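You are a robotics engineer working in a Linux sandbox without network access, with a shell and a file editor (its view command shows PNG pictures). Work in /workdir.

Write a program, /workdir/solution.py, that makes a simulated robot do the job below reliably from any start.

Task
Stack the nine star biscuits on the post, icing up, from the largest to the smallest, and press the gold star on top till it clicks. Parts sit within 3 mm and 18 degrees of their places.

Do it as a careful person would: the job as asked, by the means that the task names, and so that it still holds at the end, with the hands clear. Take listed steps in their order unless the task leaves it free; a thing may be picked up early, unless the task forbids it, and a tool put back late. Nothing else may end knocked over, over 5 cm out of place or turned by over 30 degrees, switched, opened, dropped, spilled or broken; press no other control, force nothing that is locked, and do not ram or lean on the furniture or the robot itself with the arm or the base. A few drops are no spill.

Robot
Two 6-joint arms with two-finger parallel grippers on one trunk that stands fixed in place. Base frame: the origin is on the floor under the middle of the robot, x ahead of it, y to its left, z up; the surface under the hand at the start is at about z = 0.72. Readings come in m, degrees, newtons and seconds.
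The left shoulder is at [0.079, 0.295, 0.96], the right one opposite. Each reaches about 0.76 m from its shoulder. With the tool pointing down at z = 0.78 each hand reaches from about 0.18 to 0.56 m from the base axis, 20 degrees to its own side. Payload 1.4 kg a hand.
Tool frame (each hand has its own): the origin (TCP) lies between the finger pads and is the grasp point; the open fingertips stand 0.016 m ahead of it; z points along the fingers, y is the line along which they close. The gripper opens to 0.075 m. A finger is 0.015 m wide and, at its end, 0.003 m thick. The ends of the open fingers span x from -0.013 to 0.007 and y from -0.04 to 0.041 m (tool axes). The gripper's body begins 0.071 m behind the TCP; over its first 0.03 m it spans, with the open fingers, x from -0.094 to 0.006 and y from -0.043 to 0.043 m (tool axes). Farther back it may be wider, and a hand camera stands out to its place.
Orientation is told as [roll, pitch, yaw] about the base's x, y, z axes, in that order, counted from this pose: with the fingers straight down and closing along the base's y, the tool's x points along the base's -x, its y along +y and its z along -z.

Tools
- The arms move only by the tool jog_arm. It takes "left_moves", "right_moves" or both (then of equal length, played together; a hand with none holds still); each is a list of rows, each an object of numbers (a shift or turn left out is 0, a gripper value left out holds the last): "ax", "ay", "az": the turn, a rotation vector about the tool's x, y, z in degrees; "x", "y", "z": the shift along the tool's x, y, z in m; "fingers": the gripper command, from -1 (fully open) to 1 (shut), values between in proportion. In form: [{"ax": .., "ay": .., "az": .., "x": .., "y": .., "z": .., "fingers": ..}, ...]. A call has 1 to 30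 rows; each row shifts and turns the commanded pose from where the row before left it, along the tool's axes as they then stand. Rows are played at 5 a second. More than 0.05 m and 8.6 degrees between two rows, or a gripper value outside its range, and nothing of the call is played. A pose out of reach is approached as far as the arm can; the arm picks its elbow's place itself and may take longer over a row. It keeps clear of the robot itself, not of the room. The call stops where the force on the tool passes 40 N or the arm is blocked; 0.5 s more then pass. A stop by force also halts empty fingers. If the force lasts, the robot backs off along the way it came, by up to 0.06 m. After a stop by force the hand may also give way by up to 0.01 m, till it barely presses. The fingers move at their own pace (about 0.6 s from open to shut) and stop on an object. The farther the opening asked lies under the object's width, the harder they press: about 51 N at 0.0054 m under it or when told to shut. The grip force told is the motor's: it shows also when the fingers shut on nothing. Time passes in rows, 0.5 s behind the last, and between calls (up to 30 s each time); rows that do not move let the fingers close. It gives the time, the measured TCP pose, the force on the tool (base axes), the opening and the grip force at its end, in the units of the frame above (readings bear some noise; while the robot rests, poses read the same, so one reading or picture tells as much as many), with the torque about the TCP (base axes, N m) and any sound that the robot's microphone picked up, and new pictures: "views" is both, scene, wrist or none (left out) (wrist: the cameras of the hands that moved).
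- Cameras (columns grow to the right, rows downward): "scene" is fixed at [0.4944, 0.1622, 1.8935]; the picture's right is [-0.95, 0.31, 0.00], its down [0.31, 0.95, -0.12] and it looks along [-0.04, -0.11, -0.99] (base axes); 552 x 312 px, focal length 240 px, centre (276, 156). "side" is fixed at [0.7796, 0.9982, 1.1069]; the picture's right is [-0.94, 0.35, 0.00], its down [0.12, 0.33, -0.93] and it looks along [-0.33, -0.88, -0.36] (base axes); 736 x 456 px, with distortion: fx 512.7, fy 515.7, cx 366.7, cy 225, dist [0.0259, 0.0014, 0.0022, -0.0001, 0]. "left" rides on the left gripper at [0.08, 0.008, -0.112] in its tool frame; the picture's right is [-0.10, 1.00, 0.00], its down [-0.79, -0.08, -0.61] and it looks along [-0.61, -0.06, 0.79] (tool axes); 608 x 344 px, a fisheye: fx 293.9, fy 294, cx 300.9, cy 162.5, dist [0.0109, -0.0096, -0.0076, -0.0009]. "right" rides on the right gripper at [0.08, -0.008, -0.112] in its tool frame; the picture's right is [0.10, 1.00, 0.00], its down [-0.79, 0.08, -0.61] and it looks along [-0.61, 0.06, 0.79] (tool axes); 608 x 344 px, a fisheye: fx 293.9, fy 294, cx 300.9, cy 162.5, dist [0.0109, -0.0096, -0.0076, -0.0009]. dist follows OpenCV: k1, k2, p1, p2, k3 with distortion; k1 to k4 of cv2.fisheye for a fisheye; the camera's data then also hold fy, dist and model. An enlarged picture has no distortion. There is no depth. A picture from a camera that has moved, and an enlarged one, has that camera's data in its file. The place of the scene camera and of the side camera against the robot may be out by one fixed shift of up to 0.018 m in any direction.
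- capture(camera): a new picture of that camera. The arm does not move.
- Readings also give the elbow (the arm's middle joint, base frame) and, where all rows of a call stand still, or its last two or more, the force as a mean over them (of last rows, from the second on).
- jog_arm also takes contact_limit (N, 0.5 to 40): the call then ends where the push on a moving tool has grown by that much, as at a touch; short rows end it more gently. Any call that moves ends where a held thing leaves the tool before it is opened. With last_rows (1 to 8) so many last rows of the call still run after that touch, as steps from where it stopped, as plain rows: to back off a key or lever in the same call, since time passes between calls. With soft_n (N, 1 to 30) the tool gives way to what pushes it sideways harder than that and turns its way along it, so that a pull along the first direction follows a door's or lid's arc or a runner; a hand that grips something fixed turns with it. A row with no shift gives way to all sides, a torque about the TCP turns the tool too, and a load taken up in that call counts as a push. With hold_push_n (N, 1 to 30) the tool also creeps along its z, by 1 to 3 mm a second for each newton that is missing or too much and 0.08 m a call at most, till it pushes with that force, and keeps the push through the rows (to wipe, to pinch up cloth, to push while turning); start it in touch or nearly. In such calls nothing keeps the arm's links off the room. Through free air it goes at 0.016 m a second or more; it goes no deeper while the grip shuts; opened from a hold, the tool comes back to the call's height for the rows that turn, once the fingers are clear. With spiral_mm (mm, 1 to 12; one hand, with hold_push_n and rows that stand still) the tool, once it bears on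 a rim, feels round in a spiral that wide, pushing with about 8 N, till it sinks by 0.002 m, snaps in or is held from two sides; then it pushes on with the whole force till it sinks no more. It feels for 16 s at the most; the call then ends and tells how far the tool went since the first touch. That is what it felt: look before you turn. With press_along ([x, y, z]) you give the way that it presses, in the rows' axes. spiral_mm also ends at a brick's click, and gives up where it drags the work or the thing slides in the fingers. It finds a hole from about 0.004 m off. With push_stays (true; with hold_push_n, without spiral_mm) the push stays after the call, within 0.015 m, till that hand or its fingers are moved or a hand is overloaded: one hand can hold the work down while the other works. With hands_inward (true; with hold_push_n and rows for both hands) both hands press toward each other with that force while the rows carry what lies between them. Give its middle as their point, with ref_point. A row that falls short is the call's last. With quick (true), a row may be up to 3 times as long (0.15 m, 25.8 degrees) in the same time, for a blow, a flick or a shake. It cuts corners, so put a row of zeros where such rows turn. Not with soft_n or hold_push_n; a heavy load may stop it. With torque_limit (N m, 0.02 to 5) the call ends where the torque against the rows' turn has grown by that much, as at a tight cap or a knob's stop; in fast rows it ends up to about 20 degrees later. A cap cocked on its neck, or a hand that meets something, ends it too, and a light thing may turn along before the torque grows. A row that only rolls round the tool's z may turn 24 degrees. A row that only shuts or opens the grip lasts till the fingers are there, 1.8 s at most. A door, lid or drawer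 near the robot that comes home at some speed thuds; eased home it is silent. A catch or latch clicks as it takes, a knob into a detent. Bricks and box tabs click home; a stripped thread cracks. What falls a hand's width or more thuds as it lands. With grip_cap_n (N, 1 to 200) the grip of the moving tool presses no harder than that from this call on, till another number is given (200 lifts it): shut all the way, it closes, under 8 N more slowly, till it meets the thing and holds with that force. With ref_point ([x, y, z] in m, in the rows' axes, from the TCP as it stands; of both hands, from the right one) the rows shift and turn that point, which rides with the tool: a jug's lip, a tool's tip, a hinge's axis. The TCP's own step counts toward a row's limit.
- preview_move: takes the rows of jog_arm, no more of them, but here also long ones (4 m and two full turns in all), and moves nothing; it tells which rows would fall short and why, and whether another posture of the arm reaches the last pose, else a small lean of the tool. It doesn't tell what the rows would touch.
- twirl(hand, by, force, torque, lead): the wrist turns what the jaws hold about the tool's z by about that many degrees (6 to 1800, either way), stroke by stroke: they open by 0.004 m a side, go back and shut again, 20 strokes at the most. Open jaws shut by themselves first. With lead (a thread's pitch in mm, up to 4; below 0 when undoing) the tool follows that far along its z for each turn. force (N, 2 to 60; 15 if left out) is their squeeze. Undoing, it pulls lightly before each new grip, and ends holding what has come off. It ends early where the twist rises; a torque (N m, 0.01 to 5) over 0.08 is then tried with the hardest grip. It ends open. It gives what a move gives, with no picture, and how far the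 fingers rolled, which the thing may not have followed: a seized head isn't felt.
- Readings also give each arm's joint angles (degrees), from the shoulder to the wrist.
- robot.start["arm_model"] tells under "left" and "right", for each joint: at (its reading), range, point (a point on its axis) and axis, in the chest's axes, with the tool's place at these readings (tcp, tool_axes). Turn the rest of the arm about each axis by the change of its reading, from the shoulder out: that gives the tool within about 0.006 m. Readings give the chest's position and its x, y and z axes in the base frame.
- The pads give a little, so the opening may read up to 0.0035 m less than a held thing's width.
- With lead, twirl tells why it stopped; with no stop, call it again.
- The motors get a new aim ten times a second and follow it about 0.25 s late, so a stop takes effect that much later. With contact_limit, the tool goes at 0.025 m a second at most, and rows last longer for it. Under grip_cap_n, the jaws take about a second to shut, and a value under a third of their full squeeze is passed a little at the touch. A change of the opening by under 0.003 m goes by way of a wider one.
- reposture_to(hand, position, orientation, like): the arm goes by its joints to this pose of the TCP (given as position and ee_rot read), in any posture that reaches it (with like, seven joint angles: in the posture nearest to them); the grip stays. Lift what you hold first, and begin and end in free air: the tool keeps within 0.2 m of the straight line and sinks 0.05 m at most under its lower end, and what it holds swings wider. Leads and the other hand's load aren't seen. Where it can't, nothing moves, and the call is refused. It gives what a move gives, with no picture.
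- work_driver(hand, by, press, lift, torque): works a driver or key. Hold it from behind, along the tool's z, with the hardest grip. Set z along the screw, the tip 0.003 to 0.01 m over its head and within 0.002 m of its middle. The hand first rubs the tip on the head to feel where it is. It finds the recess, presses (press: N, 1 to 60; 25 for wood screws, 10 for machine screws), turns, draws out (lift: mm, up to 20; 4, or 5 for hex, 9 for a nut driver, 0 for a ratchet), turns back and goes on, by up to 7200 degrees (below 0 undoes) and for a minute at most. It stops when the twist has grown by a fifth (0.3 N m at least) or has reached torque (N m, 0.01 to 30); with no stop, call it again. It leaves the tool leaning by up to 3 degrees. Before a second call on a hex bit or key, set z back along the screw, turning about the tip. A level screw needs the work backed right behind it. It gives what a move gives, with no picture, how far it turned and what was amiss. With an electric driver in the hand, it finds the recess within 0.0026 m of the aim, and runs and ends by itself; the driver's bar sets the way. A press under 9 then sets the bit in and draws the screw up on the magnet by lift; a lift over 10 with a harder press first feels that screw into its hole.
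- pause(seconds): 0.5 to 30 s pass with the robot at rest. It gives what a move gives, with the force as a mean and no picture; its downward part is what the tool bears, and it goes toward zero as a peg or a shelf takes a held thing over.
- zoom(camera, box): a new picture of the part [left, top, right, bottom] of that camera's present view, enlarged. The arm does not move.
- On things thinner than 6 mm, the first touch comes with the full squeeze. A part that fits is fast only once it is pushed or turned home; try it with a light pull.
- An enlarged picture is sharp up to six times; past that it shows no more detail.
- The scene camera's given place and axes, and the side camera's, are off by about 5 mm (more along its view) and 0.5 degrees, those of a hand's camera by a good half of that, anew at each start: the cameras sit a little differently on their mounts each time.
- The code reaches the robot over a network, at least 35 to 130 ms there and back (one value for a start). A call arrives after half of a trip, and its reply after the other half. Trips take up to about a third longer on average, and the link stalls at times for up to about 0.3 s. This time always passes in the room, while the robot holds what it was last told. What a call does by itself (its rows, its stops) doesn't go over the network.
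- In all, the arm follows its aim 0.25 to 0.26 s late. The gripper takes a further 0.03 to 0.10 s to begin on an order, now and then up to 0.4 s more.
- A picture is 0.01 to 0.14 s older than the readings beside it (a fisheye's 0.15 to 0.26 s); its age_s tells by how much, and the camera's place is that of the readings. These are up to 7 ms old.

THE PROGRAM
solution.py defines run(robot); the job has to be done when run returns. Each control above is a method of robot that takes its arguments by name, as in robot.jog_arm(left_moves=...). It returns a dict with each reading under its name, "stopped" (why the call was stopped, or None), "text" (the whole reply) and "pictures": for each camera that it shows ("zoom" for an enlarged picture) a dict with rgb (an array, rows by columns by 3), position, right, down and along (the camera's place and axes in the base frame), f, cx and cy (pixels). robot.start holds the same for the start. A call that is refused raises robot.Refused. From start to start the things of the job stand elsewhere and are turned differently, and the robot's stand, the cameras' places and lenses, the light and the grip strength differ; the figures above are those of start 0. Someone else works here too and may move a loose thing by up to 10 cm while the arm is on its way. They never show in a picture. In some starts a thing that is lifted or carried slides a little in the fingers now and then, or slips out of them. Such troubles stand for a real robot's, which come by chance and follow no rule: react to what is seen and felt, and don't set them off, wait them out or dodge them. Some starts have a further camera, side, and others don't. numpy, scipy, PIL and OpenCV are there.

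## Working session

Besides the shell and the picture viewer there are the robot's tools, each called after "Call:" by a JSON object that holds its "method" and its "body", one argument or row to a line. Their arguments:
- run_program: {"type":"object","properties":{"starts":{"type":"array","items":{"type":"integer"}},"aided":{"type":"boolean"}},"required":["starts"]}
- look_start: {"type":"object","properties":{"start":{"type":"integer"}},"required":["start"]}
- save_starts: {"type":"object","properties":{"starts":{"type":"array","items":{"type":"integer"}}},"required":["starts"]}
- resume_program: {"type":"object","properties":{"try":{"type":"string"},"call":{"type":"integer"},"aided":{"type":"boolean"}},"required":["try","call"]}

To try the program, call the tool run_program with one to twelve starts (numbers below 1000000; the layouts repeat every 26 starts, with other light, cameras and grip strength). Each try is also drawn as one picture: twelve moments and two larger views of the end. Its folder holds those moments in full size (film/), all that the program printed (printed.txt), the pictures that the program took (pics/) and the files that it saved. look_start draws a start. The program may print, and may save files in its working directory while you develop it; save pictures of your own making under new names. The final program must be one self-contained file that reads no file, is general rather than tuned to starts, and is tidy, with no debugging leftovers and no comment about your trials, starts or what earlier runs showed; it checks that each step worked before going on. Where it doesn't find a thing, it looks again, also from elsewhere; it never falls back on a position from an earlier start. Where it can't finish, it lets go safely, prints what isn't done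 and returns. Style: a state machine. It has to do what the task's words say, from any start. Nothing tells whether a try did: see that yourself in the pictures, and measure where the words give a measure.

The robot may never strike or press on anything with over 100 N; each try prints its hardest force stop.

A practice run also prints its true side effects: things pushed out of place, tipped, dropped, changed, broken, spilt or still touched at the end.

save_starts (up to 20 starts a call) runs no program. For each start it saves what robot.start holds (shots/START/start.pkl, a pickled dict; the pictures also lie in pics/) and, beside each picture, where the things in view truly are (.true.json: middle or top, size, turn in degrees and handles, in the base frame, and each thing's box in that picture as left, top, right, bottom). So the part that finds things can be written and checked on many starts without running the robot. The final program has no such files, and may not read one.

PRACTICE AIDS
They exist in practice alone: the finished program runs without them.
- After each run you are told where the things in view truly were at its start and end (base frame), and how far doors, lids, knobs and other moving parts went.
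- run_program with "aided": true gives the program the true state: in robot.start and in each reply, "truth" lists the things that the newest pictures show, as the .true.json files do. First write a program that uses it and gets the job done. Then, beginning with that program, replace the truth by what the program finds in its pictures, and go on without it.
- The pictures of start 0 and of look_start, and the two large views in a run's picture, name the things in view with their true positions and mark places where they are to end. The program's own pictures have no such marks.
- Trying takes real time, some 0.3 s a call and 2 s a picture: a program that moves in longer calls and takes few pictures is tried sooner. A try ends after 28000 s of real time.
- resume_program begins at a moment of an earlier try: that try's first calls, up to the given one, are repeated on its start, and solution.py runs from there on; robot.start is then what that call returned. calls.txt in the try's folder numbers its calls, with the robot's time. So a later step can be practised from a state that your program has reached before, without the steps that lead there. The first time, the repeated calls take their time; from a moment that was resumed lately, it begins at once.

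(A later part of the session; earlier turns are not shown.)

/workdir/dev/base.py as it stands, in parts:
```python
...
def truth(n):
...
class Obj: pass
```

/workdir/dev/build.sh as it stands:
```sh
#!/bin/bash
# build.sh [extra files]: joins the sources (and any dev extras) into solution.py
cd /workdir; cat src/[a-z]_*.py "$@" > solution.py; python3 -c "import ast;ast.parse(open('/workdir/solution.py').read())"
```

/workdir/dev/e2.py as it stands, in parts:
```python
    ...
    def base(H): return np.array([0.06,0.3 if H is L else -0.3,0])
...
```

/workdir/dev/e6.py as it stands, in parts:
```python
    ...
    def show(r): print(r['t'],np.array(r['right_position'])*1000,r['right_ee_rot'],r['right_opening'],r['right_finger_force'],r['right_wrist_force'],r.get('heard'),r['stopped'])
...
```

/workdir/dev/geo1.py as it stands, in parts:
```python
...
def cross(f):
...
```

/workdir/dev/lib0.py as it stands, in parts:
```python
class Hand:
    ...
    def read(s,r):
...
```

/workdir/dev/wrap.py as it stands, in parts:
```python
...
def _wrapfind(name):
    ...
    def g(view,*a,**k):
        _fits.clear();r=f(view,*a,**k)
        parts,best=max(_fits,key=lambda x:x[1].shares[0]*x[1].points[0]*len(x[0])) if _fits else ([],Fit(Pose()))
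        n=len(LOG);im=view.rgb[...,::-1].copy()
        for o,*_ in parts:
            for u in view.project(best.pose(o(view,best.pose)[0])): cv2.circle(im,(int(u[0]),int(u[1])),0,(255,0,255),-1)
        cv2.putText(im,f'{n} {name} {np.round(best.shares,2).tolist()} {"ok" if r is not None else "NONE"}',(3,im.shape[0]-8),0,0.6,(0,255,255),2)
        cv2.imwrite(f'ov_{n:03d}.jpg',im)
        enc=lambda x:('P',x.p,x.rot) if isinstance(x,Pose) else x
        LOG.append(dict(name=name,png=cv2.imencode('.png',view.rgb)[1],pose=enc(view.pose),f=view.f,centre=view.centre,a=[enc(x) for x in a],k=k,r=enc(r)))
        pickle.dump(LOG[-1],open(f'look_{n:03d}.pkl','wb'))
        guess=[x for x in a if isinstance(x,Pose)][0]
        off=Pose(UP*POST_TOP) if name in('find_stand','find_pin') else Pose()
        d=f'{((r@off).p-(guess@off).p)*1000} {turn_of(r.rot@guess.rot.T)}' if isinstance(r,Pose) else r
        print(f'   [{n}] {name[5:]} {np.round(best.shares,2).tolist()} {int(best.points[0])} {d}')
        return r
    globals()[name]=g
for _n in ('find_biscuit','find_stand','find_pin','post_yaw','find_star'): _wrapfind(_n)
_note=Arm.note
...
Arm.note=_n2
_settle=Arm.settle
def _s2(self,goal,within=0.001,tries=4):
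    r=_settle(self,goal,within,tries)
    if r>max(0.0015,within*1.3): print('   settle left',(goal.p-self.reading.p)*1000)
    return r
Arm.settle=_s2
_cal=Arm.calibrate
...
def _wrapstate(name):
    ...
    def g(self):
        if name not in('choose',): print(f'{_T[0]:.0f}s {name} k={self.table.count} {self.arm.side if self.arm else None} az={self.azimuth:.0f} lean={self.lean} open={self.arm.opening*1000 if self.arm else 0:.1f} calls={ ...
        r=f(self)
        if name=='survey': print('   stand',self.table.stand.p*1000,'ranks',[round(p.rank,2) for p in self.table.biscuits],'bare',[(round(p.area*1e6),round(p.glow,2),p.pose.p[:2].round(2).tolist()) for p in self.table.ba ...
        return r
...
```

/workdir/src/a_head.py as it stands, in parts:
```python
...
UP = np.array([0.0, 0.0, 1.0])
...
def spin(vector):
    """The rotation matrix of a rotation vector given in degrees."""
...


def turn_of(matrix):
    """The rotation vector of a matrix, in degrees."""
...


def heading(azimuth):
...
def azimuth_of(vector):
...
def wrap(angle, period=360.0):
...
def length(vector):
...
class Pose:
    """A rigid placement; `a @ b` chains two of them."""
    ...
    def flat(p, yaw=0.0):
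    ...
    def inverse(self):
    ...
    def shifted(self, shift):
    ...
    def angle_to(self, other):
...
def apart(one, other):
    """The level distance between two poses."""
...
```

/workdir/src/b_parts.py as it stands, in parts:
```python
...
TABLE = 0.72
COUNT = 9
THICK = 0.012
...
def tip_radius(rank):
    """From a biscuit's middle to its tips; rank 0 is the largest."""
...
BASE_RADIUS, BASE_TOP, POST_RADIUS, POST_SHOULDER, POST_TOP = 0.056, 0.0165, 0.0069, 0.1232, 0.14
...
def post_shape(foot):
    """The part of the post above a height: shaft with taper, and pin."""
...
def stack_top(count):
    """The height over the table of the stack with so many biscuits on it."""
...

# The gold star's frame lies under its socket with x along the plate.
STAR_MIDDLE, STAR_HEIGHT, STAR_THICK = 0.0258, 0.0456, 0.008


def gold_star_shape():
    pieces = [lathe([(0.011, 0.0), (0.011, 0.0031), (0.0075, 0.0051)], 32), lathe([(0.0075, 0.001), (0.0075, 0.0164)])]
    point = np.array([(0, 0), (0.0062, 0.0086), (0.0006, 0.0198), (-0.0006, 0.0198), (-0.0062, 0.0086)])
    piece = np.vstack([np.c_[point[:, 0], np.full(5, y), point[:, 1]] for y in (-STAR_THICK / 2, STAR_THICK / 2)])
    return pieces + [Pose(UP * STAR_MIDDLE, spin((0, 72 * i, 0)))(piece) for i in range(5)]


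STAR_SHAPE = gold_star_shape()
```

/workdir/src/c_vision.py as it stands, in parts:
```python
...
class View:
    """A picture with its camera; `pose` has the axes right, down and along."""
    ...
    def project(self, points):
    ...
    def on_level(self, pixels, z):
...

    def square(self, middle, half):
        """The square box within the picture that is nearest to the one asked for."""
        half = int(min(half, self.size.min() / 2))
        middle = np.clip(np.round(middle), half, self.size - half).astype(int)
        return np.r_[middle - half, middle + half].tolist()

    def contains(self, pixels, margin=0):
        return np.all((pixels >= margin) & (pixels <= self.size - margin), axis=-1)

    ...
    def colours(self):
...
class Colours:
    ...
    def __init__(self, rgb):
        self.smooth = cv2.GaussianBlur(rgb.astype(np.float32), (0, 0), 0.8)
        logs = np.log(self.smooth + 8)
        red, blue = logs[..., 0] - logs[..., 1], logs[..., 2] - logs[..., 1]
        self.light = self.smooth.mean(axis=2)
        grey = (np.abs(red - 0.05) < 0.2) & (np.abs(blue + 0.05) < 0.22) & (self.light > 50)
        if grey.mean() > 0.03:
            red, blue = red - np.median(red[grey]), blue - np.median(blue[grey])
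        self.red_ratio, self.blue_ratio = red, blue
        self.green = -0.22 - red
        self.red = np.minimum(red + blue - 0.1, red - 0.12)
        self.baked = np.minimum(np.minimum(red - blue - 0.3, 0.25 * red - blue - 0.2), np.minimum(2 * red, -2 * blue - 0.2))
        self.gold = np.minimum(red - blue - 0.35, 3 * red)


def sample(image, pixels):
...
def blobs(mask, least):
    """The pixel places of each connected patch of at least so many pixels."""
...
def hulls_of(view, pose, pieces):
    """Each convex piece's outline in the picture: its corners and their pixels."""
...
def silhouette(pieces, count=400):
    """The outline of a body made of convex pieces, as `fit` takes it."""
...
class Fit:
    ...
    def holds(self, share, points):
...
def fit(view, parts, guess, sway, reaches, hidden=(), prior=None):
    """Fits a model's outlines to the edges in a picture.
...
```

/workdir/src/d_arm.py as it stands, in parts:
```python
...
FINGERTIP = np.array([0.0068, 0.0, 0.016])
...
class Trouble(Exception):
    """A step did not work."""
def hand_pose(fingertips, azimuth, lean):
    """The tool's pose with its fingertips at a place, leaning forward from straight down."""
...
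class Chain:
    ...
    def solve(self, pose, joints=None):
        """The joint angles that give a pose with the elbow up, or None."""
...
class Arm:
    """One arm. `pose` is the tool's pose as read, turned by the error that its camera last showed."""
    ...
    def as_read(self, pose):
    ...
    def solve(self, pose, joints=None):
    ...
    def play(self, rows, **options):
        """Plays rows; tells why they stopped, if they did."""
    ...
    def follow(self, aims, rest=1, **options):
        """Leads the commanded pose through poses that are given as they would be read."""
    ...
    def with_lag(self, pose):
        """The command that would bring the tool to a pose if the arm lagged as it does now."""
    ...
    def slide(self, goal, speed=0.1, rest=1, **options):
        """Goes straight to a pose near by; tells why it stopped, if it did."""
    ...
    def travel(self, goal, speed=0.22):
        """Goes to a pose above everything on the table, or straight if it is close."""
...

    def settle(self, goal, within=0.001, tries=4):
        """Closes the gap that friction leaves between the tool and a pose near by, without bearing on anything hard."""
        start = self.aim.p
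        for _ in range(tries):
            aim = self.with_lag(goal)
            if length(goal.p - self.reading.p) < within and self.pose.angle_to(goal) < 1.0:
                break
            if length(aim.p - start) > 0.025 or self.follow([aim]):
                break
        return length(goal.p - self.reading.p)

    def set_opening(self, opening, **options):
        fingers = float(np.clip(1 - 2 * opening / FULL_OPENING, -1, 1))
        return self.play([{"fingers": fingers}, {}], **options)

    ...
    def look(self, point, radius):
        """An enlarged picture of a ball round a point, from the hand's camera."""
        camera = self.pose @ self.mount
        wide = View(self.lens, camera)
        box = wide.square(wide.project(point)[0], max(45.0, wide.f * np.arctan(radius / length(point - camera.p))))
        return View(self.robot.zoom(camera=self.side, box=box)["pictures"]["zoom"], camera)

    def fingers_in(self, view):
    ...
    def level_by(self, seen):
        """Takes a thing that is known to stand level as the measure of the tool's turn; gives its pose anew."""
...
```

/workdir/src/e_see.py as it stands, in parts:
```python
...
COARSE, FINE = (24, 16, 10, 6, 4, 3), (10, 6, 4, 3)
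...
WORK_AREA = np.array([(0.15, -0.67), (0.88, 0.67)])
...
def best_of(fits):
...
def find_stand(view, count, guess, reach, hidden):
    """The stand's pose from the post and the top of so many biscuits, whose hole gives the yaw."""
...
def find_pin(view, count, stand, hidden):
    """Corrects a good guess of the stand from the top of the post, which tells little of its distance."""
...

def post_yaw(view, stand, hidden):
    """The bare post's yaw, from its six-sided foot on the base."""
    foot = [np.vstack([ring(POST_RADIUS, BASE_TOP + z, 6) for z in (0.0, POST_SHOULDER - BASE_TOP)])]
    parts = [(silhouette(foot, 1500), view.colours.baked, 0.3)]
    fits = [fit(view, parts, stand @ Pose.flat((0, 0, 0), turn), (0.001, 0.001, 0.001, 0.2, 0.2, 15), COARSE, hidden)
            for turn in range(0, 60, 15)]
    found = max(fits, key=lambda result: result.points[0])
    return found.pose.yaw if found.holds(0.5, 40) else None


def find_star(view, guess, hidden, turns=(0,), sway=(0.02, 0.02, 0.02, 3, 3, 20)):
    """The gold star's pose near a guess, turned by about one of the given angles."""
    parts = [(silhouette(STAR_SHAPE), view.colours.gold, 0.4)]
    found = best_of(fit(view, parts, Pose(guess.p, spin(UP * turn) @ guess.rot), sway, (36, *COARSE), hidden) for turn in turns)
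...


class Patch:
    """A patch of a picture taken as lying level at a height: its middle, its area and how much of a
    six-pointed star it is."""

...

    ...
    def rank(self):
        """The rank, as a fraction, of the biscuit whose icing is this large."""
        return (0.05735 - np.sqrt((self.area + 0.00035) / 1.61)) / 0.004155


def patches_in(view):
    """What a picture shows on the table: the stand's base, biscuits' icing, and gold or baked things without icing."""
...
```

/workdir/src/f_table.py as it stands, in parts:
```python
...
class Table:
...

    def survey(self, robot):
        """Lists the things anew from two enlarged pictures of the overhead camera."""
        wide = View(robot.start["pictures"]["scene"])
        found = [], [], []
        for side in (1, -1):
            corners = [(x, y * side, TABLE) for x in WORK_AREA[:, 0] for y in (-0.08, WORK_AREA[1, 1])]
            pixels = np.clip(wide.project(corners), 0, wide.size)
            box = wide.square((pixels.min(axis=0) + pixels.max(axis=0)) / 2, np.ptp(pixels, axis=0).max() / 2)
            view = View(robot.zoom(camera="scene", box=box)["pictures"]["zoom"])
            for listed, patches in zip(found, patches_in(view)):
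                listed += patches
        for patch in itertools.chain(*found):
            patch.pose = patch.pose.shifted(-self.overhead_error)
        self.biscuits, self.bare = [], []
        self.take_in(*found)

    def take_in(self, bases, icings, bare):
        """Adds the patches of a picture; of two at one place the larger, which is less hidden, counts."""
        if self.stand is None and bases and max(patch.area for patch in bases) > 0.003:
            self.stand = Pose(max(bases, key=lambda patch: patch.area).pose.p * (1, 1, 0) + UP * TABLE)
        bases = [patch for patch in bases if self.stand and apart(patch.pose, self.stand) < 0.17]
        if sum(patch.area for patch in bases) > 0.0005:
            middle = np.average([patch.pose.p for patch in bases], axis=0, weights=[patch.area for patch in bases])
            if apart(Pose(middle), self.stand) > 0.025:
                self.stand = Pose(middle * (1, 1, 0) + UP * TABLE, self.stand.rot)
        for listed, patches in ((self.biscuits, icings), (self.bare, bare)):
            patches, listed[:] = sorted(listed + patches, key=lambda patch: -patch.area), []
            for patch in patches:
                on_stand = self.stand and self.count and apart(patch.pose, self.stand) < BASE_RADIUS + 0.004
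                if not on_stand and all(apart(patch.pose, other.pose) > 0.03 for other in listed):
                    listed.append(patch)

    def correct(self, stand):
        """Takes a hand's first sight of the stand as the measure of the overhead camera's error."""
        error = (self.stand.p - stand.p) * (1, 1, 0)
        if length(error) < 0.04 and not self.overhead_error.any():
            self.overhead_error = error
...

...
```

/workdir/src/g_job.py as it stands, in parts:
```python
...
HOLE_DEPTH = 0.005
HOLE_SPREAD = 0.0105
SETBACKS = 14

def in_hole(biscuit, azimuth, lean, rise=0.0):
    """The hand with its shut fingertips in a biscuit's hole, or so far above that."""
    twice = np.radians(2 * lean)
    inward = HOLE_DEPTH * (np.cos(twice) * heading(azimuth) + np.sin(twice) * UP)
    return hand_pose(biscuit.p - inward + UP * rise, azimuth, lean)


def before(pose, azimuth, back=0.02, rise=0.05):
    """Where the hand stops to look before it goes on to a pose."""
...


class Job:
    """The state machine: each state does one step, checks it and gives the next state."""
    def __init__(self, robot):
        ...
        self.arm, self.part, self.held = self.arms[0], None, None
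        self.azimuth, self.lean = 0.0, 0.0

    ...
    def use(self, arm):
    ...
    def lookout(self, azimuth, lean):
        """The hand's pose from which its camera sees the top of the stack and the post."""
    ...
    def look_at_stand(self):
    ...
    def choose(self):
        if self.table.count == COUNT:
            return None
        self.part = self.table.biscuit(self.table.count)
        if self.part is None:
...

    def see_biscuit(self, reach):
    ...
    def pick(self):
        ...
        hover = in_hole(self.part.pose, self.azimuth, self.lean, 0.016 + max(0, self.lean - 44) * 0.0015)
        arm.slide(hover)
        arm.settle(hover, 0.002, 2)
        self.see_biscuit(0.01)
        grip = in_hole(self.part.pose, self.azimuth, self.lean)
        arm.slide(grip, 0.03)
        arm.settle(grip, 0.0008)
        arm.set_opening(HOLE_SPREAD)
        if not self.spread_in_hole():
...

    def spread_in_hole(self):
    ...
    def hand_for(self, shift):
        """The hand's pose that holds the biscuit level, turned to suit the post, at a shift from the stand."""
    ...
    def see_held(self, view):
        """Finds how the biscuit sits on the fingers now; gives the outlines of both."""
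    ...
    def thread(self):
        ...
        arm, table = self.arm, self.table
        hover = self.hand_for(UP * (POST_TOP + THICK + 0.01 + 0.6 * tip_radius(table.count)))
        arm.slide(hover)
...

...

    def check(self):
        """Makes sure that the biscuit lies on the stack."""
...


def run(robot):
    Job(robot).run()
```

View /workdir/dev/m.png

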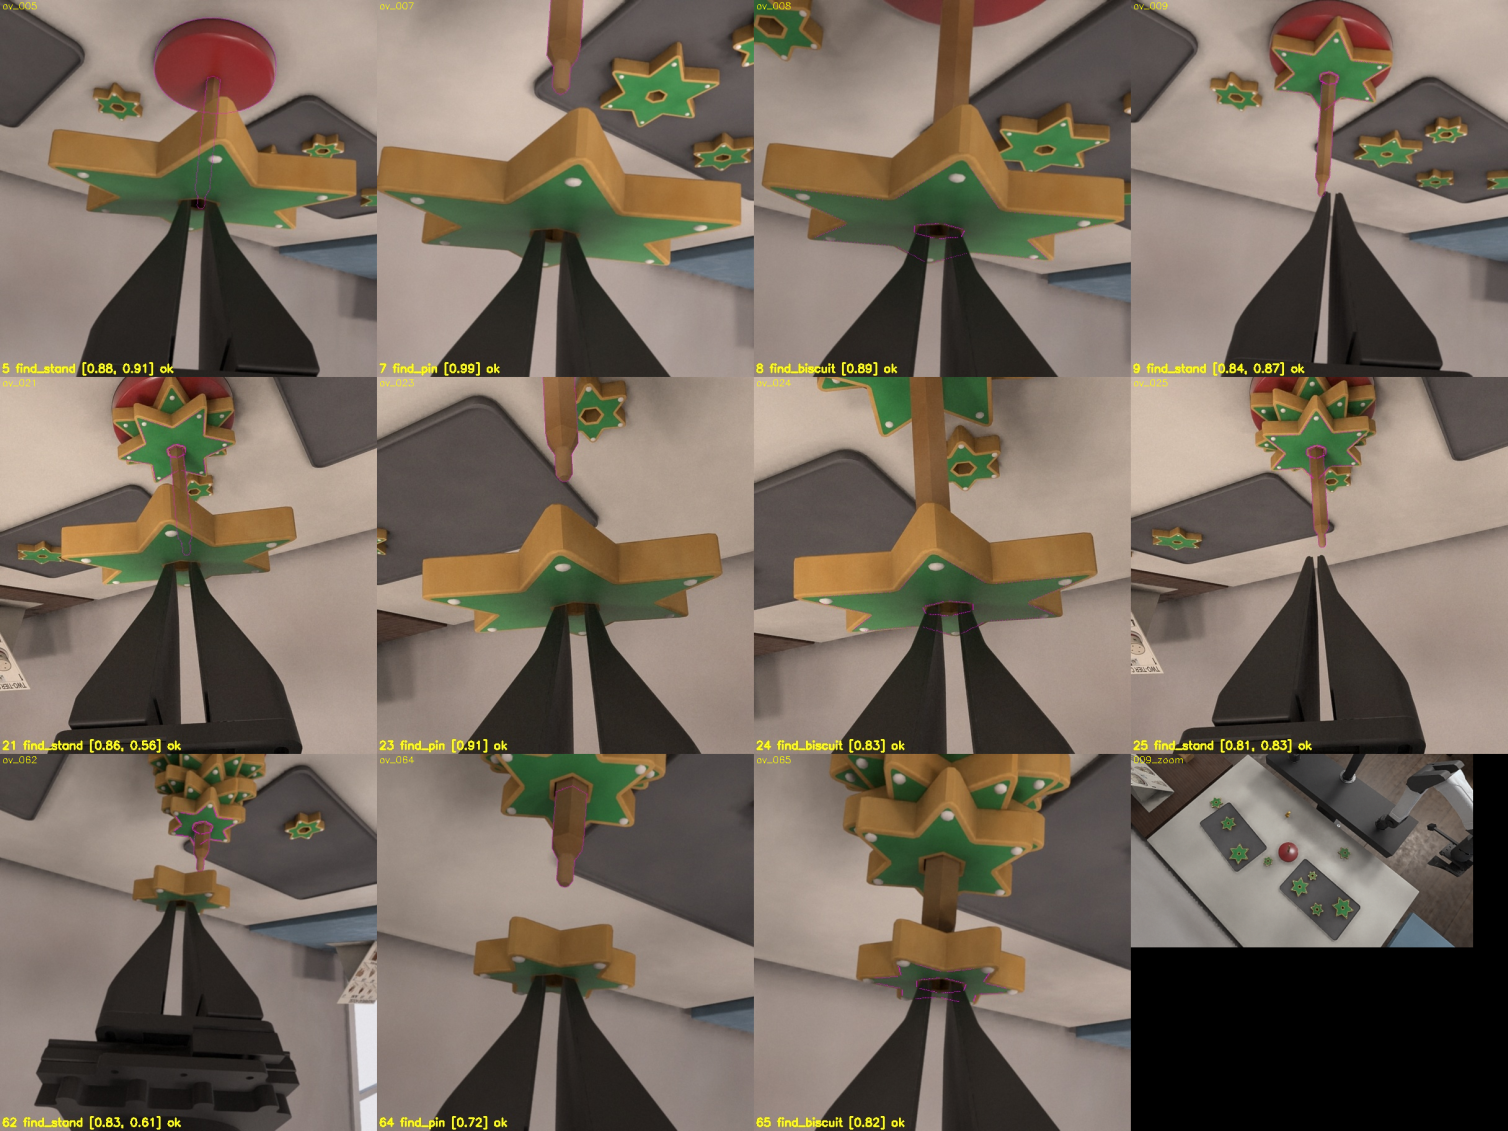

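```bash
cd /workdir; python3 - <<'E'
p='src/c_vision.py';s=open(p).read()
a=s.index('    def square(');b=s.index('    def contains(')
s=s[:a]+'''    def box(self, middle, halves):
        """The box within the picture that is nearest to the one asked for."""
        halves = np.minimum(halves, self.size / 2).astype(int)
        middle = np.clip(np.round(middle), halves, self.size - halves).astype(int)
        return np.r_[middle - halves, middle + halves].tolist()

'''+s[b:]
s=s.replace('''        self.gold = np.minimum(red - blue - 0.35, 3 * red)
''','''        self.gold = np.minimum(red - blue - 0.35, 3 * red)
        self.tinted = -0.2 - blue
''')
open(p,'w').write(s)
p='src/d_arm.py';s=open(p).read()
s=s.replace('''        box = wide.square(wide.project(point)[0], max(45.0, wide.f * np.arctan(radius / length(point - camera.p))))
''','''        half = np.clip(wide.f * np.arctan(radius / length(point - camera.p)), 45, wide.size.min() / 2)
        box = wide.box(wide.project(point)[0], half)
''')
open(p,'w').write(s)
p='src/e_see.py';s=open(p).read()
a=s.index('def patches_in')
s=s[:a]+'''def work_area_in(view):
    columns, rows = np.meshgrid(*(np.arange(size) + 0.5 for size in view.size))
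    places = view.on_level(np.c_[columns.ravel(), rows.ravel()], TABLE + THICK)[:, :2]
    return np.all((places > WORK_AREA[0]) & (places < WORK_AREA[1]), axis=1).reshape(rows.shape)


def bases_in(view):
    """The red patches on the table."""
    red = ndimage.binary_opening(work_area_in(view) & (view.colours.red > 0) & (view.colours.red_ratio > 0.5))
    return [Patch(view, pixels, TABLE + BASE_TOP) for pixels in blobs(red, 12)]


def spots_in(view):
    """The patches of a small picture that may be biscuits or the gold star, the strongest in colour first."""
    spots = [(-view.colours.tinted[tuple(pixels.astype(int).T[::-1])].max(), index, Patch(view, pixels, TABLE + THICK))
             for index, pixels in enumerate(blobs(work_area_in(view) & (view.colours.tinted > 0), 5))]
    return [patch for *_, patch in sorted(spots) if patch.area < 0.03]


def parts_in(view):
    """What lies wholly in a sharp picture: biscuits' icing, and gold or baked things without icing."""
    inside = work_area_in(view)
    green, red, gold = (inside & (field > 0) for field in (view.colours.green, view.colours.red, view.colours.gold))
    icings = [Patch(view, pixels, TABLE + THICK + 0.002) for pixels in blobs(green, 60) if view.contains(pixels, 2).all()]
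    bare = [Patch(view, pixels, TABLE + THICK + 0.006) for pixels in blobs(ndimage.binary_closing(gold | green | red), 40)
            if view.contains(pixels, 2).all() and (green | red)[tuple(pixels.astype(int).T[::-1])].mean() < 0.1]
    return [patch for patch in icings if -1.5 < patch.rank < COUNT + 1], bare
'''
s=s.replace('(self.area + 0.00035)','(self.area + 0.0004)')
open(p,'w').write(s)
p='src/f_table.py';s=open(p).read()
a=s.index('    def survey(');b=s.index('    def correct(')
s=s[:a]+'''    def survey(self, robot):
        """Lists the things anew: the overhead camera's whole picture shows where to enlarge it."""
        wide = View(robot.capture(camera="scene")["pictures"]["scene"])
        wide.pose = wide.pose.shifted(-self.overhead_error)
        self.biscuits, self.bare = [], []
        self.take_stand(wide)
        for spot in spots_in(wide)[:16]:
            known = any(apart(spot.pose, patch.pose) < 0.025 for patch in self.biscuits + self.bare)
            if not known and not self.on_stand(spot):
                box = wide.box(wide.project(spot.pose.p)[0], wide.size / 10)
                self.take_parts(View(robot.zoom(camera="scene", box=box)["pictures"]["zoom"], wide.pose))

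    def take_stand(self, view):
        """Notes the stand if a picture shows its red base for the first time, or at another place."""
        bases = bases_in(view)
        largest = max(bases, key=lambda patch: patch.area, default=None)
        if self.stand is None and largest and largest.area > 0.003:
            self.stand = Pose(largest.pose.p * (1, 1, 0) + UP * TABLE)
        bases = [patch for patch in bases if self.stand and apart(patch.pose, self.stand) < 0.17]
        if sum(patch.area for patch in bases) > 0.0003:
            middle = np.average([patch.pose.p for patch in bases], axis=0, weights=[patch.area for patch in bases])
            if apart(Pose(middle), self.stand) > 0.03:
                self.stand = Pose(middle * (1, 1, 0) + UP * TABLE, self.stand.rot)

    def take_parts(self, view):
        """Adds the loose parts in a picture; of two patches at one place the larger, which is less hidden, counts."""
        for listed, patches in zip((self.biscuits, self.bare), parts_in(view)):
            patches, listed[:] = sorted(listed + patches, key=lambda patch: -patch.area), []
            for patch in patches:
                if not self.on_stand(patch) and all(apart(patch.pose, other.pose) > 0.03 for other in listed):
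                    listed.append(patch)

    def on_stand(self, patch):
        return self.stand is not None and apart(patch.pose, self.stand) < (BASE_RADIUS + 0.004 if self.count else 0.03)

'''+s[b:]
open(p,'w').write(s)

p='src/e_see.py';s=open(p).read()
a=s.index('def find_star');b=s.index('class Patch')
s=s[:a]+'''def find_star(view, guess, reach, hidden, turns=(0,)):
    """The gold star's pose within a reach of a guess, turned by about one of the given angles."""
    parts = [(silhouette(STAR_SHAPE), view.colours.gold, 0.4)]
    middle = guess(UP * 0.022)
    shifts = [np.zeros(3)]
    if reach:
        patches = [view.on_level(pixels.mean(axis=0), middle[2])[0] - middle for pixels in blobs(view.colours.gold > 0.2, 300)]
        shifts += sorted((shift for shift in patches if length(shift) < 2 * reach), key=length)[:2]
    found = best_of(fit(view, parts, Pose(guess.p + shift, spin(UP * turn) @ guess.rot), (0.02, 0.02, 0.02, 3, 3, 20), COARSE, hidden)
                    for shift in shifts for turn in turns)
    return found.pose if found.holds(0.55, 60) else None


'''+s[b:]
s=s.replace('''def post_yaw(''','''def post_aside(view, count, stand, hidden):
    """How far the post's shaft shows to the side of where it is expected, as a shift; None if it doesn't show."""
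    parts = [(silhouette(post_shape(max(stack_top(count) + 0.003, 0.07)), 300), view.colours.baked, 2.0)]
    side = np.cross(UP, heading(azimuth_of(stand.p - view.pose.p)))
    fits = [fit(view, parts, stand.shifted(aside * side), (0.001, 0.001, 0.001, 0.05, 0.05, 10), COARSE, hidden)
            for aside in (0.0, -0.004, 0.004)]
    found = max(fits, key=lambda result: result.points[0])
    return side * (side @ (found.pose(UP * POST_TOP) - stand(UP * POST_TOP))) if found.holds(0.4, 20) else None


def post_yaw(''')
open(p,'w').write(s)

p='src/g_job.py';s=open(p).read()
s=s.replace('''    inward = HOLE_DEPTH * (np.cos(twice) * heading(azimuth) + np.sin(twice) * UP)
''','''    inward = (0.0012 + HOLE_DEPTH * np.cos(twice)) * heading(azimuth) + HOLE_DEPTH * np.sin(twice) * UP
''')
a=s.index('        hover = self.hand_for(');b=s.index('    def check(')
s=s[:a]+'''        arm.slide(self.hand_for(UP * (POST_TOP + THICK + 0.01 + 0.6 * tip_radius(table.count))), rest=2)
        view = arm.look(table.stand(UP * (POST_TOP + 0.015)), 0.065)
        stand = find_pin(view, table.count, table.stand, self.see_held(view))
        if stand is None:
            raise Trouble("the pin is not under the biscuit")
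        table.stand = Pose.flat(stand(UP * POST_TOP) - UP * POST_TOP, table.stand.yaw)
        for _ in range(4):
            arm.reach(self.hand_for(UP * (POST_TOP + THICK + 0.003)), 0.06, 0.0012, 3)
            view = arm.look(table.stand(UP * (POST_TOP - 0.005)), 0.06)
            aside = post_aside(view, table.count, table.stand, self.see_held(view))
            if aside is None:
                raise Trouble("the post is not under the biscuit")
            table.stand = table.stand.shifted(aside)
            if apart(arm.pose @ self.held, table.stand) < 0.0018:
                break
        if arm.reach(self.hand_for(UP * (POST_TOP + 0.0055)), 0.025, 0.0012, 3) > 0.003 or not self.spread_in_hole():
            raise Trouble("the hole did not go over the pin")
        self.see_threaded()
        arm.set_opening(0.002)
        if arm.opening > 0.004:
            arm.set_opening(0.008)
        self.held = None
        return self.check

    def see_threaded(self):
        pass

'''+s[b:]
s=s.replace('''        arm.slide(hover)
        arm.settle(hover, 0.002, 2)
        self.see_biscuit(0.01)
        grip = in_hole(self.part.pose, self.azimuth, self.lean)
        arm.slide(grip, 0.03)
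        arm.settle(grip, 0.0008)
''','''        arm.reach(hover, 0.1, 0.003, 1)
        self.see_biscuit(0.01)
        grip = in_hole(self.part.pose, self.azimuth, self.lean)
        arm.reach(grip, 0.03, 0.001, 4)
''')
s=s.replace('''        if self.table.count == COUNT:
            return None
''','''        if self.table.count == COUNT:
            return self.choose_star
''')
s=s.replace('''

def run(robot):''','''
    # The gold star

    def choose_star(self):
        """Picks the arm and the way from which to look at the star."""
        self.part = self.table.star()
        if self.part is None:
            raise Trouble("the gold star is not in sight")
        self.part.pose = Pose.flat(self.part.pose.p * (1, 1, 0) + UP * TABLE, 0)
        plans = []
        for arm, lean, aside, back in itertools.product(self.arms, (36, 46, 54), (0, -35, 35), (0.03, 0.06)):
            azimuth = azimuth_of(self.part.pose.p - arm.chain.shoulder) + aside
            pose = before(hand_pose(self.part.pose.p, azimuth, lean), azimuth, back, 0.08)
            plans.append((self.table.cost(arm, [pose]) + ((lean - 36) / 15) ** 2 + abs(aside) / 100 + 5 * back, arm, pose))
        _, arm, pose = min(plans, key=lambda plan: plan[0])
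        self.use(arm)
        arm.travel(pose)
        arm.set_opening(STAR_OPENING)
        self.see_star(0.04, range(0, 180, 30))
        return self.approach_star

    def see_star(self, reach, turns=(0,)):
        view = self.arm.look(self.part.pose(UP * 0.022), 0.03 + reach)
        seen = find_star(view, self.part.pose, reach, self.arm.fingers_in(view), turns)
        if seen is None or seen.tilt > 15:
            raise Trouble("the gold star does not stand where it was seen")
        self.part.pose = self.arm.level_by(seen)

    def plan_star_grip(self, arms):
        """The cheapest way to take the star by its flat sides: cost, arm, azimuth, lean and how far short of its middle."""
        star, best = self.part.pose, (np.inf, None, 0.0, 0.0, 0.0)
        for arm, lean in itertools.product(arms, (32, 24, 40, 48, 55, 60, 63)):
            outward = azimuth_of(self.table.stand.p - arm.chain.shoulder)
            fixed = self.table.cost(arm, [on_star(Pose(self.table.stand(UP * z)), outward, lean) for z in (0.125, 0.16)])
            fixed += ((lean - 32) / 15) ** 2 + 0.3 * (arm is not self.arm)
            outward = azimuth_of(star.p - arm.chain.shoulder)
            for askew, short, half in itertools.product((0, -15, 15, -30, 30, -45, 45, -60, 60), (0, 0.008, 0.013), (0, -1, 1)):
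                azimuth = outward + wrap(star.yaw - outward, 180) + 180 * half + askew
                cost = fixed + (askew / 25) ** 2 + 200 * short
                if cost < best[0] and abs(azimuth - outward) < 110:
                    grip = on_star(star, azimuth, lean, short)
                    cost += self.table.cost(arm, [grip, before(grip, azimuth, 0.03, 0.04)], self.part)
                    best = min(best, (cost, arm, azimuth, lean, short), key=lambda plan: plan[0])
        return best

    def approach_star(self):
        _, arm, self.azimuth, self.lean, self.short = self.plan_star_grip(self.arms)
        if arm is None:
            raise Trouble("the gold star is out of reach")
        self.use(arm)
        arm.travel(before(on_star(self.part.pose, self.azimuth, self.lean, self.short), self.azimuth, 0.03, 0.04))
        arm.set_opening(STAR_OPENING)
        self.see_star(0.03)
        return self.pick_star

    def pick_star(self):
        arm = self.arm
        arm.reach(before(on_star(self.part.pose, self.azimuth, self.lean, self.short), self.azimuth, 0.005, 0.008), 0.08, 0.003, 1)
        self.see_star(0.0)
        grip = on_star(self.part.pose, self.azimuth, self.lean, self.short)
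        arm.reach(grip, 0.04, 0.001, 3)
        arm.set_opening(0.012)
        arm.set_opening(0.0)
        if not self.star_in_hand():
            arm.set_opening(STAR_OPENING)
            raise Trouble("the fingers did not take the gold star flat")
        self.held = arm.pose.inverse() @ Pose.flat(self.part.pose.p, self.azimuth)
        arm.slide(before(arm.pose, self.azimuth, 0.01, 0.03), 0.06, 0)
        return self.carry_star

    def star_in_hand(self):
        return 0.003 < self.arm.opening < 0.011


def run(robot):''')
s=s.replace('''def before(pose''','''def on_star(star, azimuth, lean, short=0.0):
    """The hand with its pads at the gold star's plate, clear of the socket."""
    rot = hand_pose(np.zeros(3), azimuth, lean).rot
    return Pose(star.p + UP * (0.031 + 0.25 * short) - short * heading(azimuth) - 0.006 * rot[:, 2], rot)


def before(pose''').replace('SETBACKS = 14','STAR_OPENING = 0.055\nSETBACKS = 14').replace("self.azimuth, self.lean = 0.0, 0.0","self.azimuth, self.lean, self.short = 0.0, 0.0, 0.0")
open(p,'w').write(s)
p='src/d_arm.py';s=open(p).read()
a=s.index('    def settle(');b=s.index('    def set_opening(')
s=s[:a]+'''    def reach(self, goal, speed, within, tries):
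        """Slides to a pose and closes the gap that friction leaves, without bearing on anything hard; gives the gap."""
        stopped, start = self.slide(goal, speed), self.aim.p
        for _ in range(tries):
            aim = self.with_lag(goal)
            there = length(goal.p - self.reading.p) < within and self.pose.angle_to(goal) < 1.0
            if stopped or there or length(aim.p - start) > 0.025:
                break
            stopped = self.follow([aim])
        return length(goal.p - self.reading.p)

'''+s[b:]
open(p,'w').write(s)
p='dev/wrap.py';s=open(p).read()
s=s.replace('''_settle=Arm.settle
def _s2(self,goal,within=0.001,tries=4):
    r=_settle(self,goal,within,tries)
''','''_settle=Arm.reach
def _s2(self,goal,speed,within,tries):
    r=_settle(self,goal,speed,within,tries)
''').replace('Arm.settle=_s2','Arm.reach=_s2').replace("'post_yaw',","'post_yaw','post_aside',").replace("if isinstance(r,Pose) else r\n","if isinstance(r,Pose) else r*1000 if isinstance(r,np.ndarray) else r\n").replace("[round(p.rank,2) for p","[float(round(p.rank,2)) for p")
open(p,'w').write(s)
E
cat > /tmp/t.py <<'E'
exec(open('/workdir/dev/base.py').read())
for n in range(26):
    st=start(n);B,S,F,sh=truth(n);v=View(st['pictures']['scene'])
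    sp=spots_in(v);r=[]
    for t in B+[F]:
        m=[i for i,p in enumerate(sp) if length(p.pose.p[:2]-t['centre'][:2])<0.035]
        r.append(m[0] if m else '-')
    print(n,len(sp),*r)
E
python3 /tmp/t.py
cat > /tmp/t4.py <<'E'
exec(open('/workdir/dev/base.py').read())
for n in range(26):
    r=Obj();r.start=start(n);B,S,F,sh=truth(n);J=Job(r);T=J.table
    T.stand=Pose.flat([*(S['centre'][:2] if S else (0.47,0.0)),0.72],30);T.count=9
    f=Obj();f.pose=Pose.flat([*F['centre'][:2],F['foot_top_z'][0]],F['yaw']);f.area=5e-4;f.glow=1;T.bare=[f];J.part=f;J.arm=J.arms[1]
    t0=time.time();c,a,az,lean,short=J.plan_star_grip(J.arms)
    print(n,round(c,1),a and a.side,'az',round(az),'askew',round(wrap(az-F['yaw'],180)),'lean',lean,short,round(time.time()-t0,1))
E
python3 /tmp/t4.py
```

```text
0 10 5 1 7 6 4 3 2 9 8 0
1 10 5 1 6 4 3 2 8 7 9 0
2 11 8 3 5 7 6 4 1 2 9 0
3 11 2 6 7 1 3 8 4 9 5 0
4 11 2 1 7 3 4 5 8 6 9 0
5 11 4 0 5 7 6 3 2 8 1 9
6 11 6 1 4 5 9 7 2 3 8 0
7 11 6 1 4 2 5 3 9 7 8 0
8 11 4 0 2 3 1 5 8 6 9 7
9 11 4 5 2 1 7 3 6 8 9 0
10 14 7 1 6 3 2 9 4 5 8 0
11 12 3 6 4 1 9 8 2 7 5 0
12 11 2 6 5 4 3 8 1 7 9 0
13 11 4 1 2 6 7 8 3 5 9 0
14 14 6 2 4 3 1 9 5 8 7 0
15 12 1 6 2 8 4 3 5 7 9 0
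16 11 0 3 7 4 1 9 2 8 5 6
17 10 7 2 3 1 6 4 5 8 9 0
18 10 5 3 2 4 8 7 6 9 1 0
19 11 6 2 1 8 5 7 9 4 3 0
20 11 3 1 5 4 6 7 2 8 9 0
21 11 6 1 5 2 3 4 9 7 8 0
22 12 8 6 4 2 5 3 1 9 7 0
23 11 2 3 6 5 0 8 4 9 1 7
24 11 6 2 7 4 8 3 5 1 9 0
25 11 4 1 2 9 5 7 3 8 6 0
0 2.4 right az -58 askew 30 lean 40 0 2.6
1 1.6 right az 8 askew 0 lean 48 0 2.9
2 0.2 right az -31 askew 0 lean 32 0 1.9
3 1.0 right az -9 askew 0 lean 40 0 2.9
4 0.4 right az -8 askew 0 lean 32 0 2.3
5 9.3 left az -18 askew 0 lean 63 0.013 5.2
6 4.8 right az 14 askew -30 lean 55 0 5.7
7 2.2 right az 45 askew -30 lean 40 0 4.7
8 0.6 left az -93 askew 0 lean 32 0 0.2
9 5.3 right az -10 askew -15 lean 60 0 4.6
10 0.3 right az 66 askew 0 lean 32 0 0.2
11 0.6 right az -44 askew 0 lean 40 0 2.5
12 0.2 right az 25 askew 0 lean 32 0 0.6
13 2.6 right az -26 askew 15 lean 48 0 3.2
14 0.2 right az 29 askew 0 lean 32 0 1.1
15 1.5 right az 3 askew -15 lean 40 0 3.9
16 6.5 right az 30 askew -45 lean 55 0 5.1
17 0.2 right az 2 askew 0 lean 32 0 3.6
18 0.4 right az -10 askew 0 lean 32 0 0.2
19 0.5 right az -54 askew 0 lean 32 0 0.2
20 0.3 right az 21 askew 0 lean 32 0 3.2
21 0.2 right az -17 askew 0 lean 32 0 2.4
22 0.3 right az 48 askew 0 lean 32 0 0.4
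23 1.5 right az -37 askew 15 lean 40 0 2.4
24 0.2 right az -39 askew 0 lean 32 0 2.4
25 0.2 right az -36 askew 0 lean 32 0 2.1
```

```bash
cd /workdir; cat > dev/x2.py <<'E'
def side(J,p,half=40):
    if 'side' in J.robot.start['pictures']:
        w=View(J.robot.start['pictures']['side']);J.robot.zoom(camera='side',box=w.box(w.project(p)[0],np.array([half*1.6,half])))
def far_test(J,part):
    T=J.table;rank=int(np.clip(round(part.rank),0,8));J.part=part
    arm=min(J.arms,key=lambda a:length(part.pose.p-a.chain.shoulder));J.use(arm);R=tip_radius(rank)
    out=azimuth_of(part.pose.p-arm.chain.shoulder)
    def look(reach):
        arm.travel(hand_pose(part.pose.p+UP*0.05-0.065*heading(out),out,48));T.count=rank;o=part.pose;J.see_biscuit(reach);T.count=0
        print('  at',part.pose.p*1000,round(part.pose.yaw),'moved',(part.pose.p-o.p)*1000,'dist',round(length((part.pose.p-arm.chain.shoulder)[:2])*1000))
    look(0.04);arm.set_opening(0)
    tip=out+wrap(part.pose.yaw-out,60)
    for lean in (46,48,50,52,54,56):
        g=hand_pose(part.pose.p-0.6*R*heading(tip),out,lean)
        if arm.solve(g.shifted(UP*0.012)) is not None: break
    print('top press lean',lean)
    arm.reach(g.shifted(UP*0.008),0.06,0.0015,3);arm.slide(g.shifted(-UP*0.006),0.02);print('  gap',(arm.pose.p-g.p)*1000,arm.force)
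    arm.look(part.pose.p,0.05)
    arm.follow([arm.aim.shifted(-0.004*i*heading(out)) for i in range(1,6)]);print('  gap',(arm.pose.p-g.p)*1000,arm.force)
    arm.slide(arm.pose.shifted(UP*0.03));look(0.03)
    notch=out+wrap(part.pose.yaw+30-out,60);az=out+np.clip(notch-out,-12,12)
    for lean in (44,46,48,50,52,54):
        g=hand_pose(part.pose.p-(0.6*R+0.006)*heading(az)-UP*0.009,az,lean)
        if arm.solve(g.shifted(UP*0.012)) is not None: break
    print('pinch lean',lean,'askew',notch-az)
    arm.set_opening(min(0.075,1.5*R+0.014))
    arm.reach(g.shifted(UP*0.016-0.008*heading(az)),0.06,0.002,2);arm.reach(g,0.03,0.001,3);arm.look(part.pose.p,0.06)
    arm.set_opening(0,grip_cap_n=2);print('  ',arm.opening,arm.reply.get(arm.side+'_finger_force'))
    for i in range(3): arm.play([{},{}]);print('  ',arm.opening,arm.reply.get(arm.side+'_finger_force'))
    arm.look(part.pose.p,0.06)
    arm.slide(arm.pose.shifted(-0.05*heading(out)+UP*0.002),0.03);print('  dragged',arm.opening,(arm.pose.p-g.p)*1000);arm.look(arm.pose(FINGERTIP),0.06)
    arm.set_opening(0.075,grip_cap_n=200);part.pose=part.pose.shifted(-0.05*heading(out))
    arm.slide(arm.pose.shifted(UP*0.03));look(0.04)
def star_hand(J,z):
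    turned=(hand_pose(np.zeros(3),J.azimuth,J.lean)@J.held).yaw
    return Pose.flat(J.table.stand.p+UP*z,turned)@J.held.inverse()
def held_star(J,view):
    arm=J.arm;f=arm.fingers_in(view);s=find_star(view,arm.pose@J.held,0,f)
    if s is not None: J.held=arm.pose.inverse()@s
    return f+hulls_of(view,arm.pose@J.held,STAR_SHAPE)
def push(J,limit=0.05,step=0.003):
    arm=J.arm;start=arm.pose;a0=arm.aim.p-arm.reading.p;arm.heard=''
    for i in range(22):
        st=arm.follow([arm.with_lag(Pose([*start.p[:2],arm.pose.p[2]-step],start.rot))])
        b=arm.pose@J.held if J.held else Pose(arm.pose(FINGERTIP))
        print('   push',(b.p-J.table.stand.p)*1000,'lag',(arm.aim.p-arm.reading.p-a0)*1000,'turn',turn_of(arm.pose.rot@start.rot.T),'F',arm.force)
        if st or 'click' in arm.heard or length(arm.aim.p-arm.reading.p-a0)>limit or abs(arm.force[2])>34: break
def carry_star(J):
    arm,T=J.arm,J.table;J.azimuth=azimuth_of(T.stand.p-arm.chain.shoulder)
    arm.travel(J.lookout(J.azimuth,J.lean).shifted(UP*0.01),0.16);view=J.look_at_stand()
    T.stand=arm.level_by(find_stand(view,0,T.stand,0.05,held_star(J,view)))
    arm.slide(star_hand(J,POST_TOP+0.02),rest=2)
    for i in range(4):
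        view=arm.look(T.stand(UP*(POST_TOP+0.008)),0.035);s=find_pin(view,0,T.stand,held_star(J,view))
        T.stand=Pose.flat(s(UP*POST_TOP)-UP*POST_TOP,T.stand.yaw);e=(arm.pose@J.held).p-T.stand(UP*POST_TOP);print('   off',e*1000)
        if i and length(e[:2])<0.001: break
        arm.reach(star_hand(J,POST_TOP+0.005),0.03,0.0007,3)
    side(J,T.stand(UP*0.15))
    print('   lower',arm.reach(star_hand(J,POST_TOP-0.004),0.02,0.001,2))
    view=arm.look(T.stand(UP*POST_TOP),0.035);held_star(J,view);side(J,T.stand(UP*0.15))
    if J.lean<45:
        push(J);view=arm.look(T.stand(UP*POST_TOP),0.035);held_star(J,view);side(J,T.stand(UP*0.15))
        arm.follow([arm.as_read(arm.pose).shifted(UP*0.002)],2)
    else: push(J,0.007,0.002)
    star=arm.pose@J.held;arm.set_opening(0.04);J.held=None
    view=arm.look(T.stand(UP*POST_TOP),0.035);star=find_star(view,star,0,arm.fingers_in(view));print('   released at',(star.p-T.stand.p)*1000,star.tilt);side(J,T.stand(UP*0.15))
    if J.lean>=45:
        arm.slide(arm.pose.shifted(UP*0.04))
        for J.lean in (12,16,20,25,30):
            g=on_star(star,J.azimuth,J.lean)
            if arm.solve(g.shifted(UP*0.03)) is not None: break
        print('regrip lean',J.lean);arm.slide(g.shifted(UP*0.03-0.01*heading(J.azimuth)),0.06,2);J.part.pose=star;J.see_star(0.02);star=J.part.pose
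        arm.reach(on_star(star,J.azimuth,J.lean),0.04,0.001,3);J.see_star(0);arm.reach(on_star(J.part.pose,J.azimuth,J.lean),0.04,0.001,3)
        T.stand=T.stand.shifted(J.part.pose.p-J.table.stand.p-UP*(star.p[2]-T.stand.p[2]))
        arm.set_opening(0.012);arm.set_opening(0);J.held=arm.pose.inverse()@J.part.pose;print('   open',arm.opening)
        push(J);view=arm.look(T.stand(UP*POST_TOP),0.035);held_star(J,view);side(J,T.stand(UP*0.15))
        arm.follow([arm.as_read(arm.pose).shifted(UP*0.002)],2);arm.set_opening(0.04)
    arm.slide(arm.pose.shifted(UP*0.04));side(J,T.stand(UP*0.15))
Job.carry_star=carry_star
def choose(J):
    far=[p for p in J.table.biscuits if min(length((p.pose.p-a.chain.shoulder)[:2]) for a in J.arms)>0.697 and p.rank>1]
    if far: return far_test(J,far[0])
    return J.choose_star
Job.choose=choose
SETBACKS=2
E
dev/build.sh dev/wrap.py dev/x2.py; for n in 1 7 16 2 19 13 0 23; do ls shots/$n/pics | grep -c side.png; done
```

```text
1
1
1
1
1
1
1
1
```

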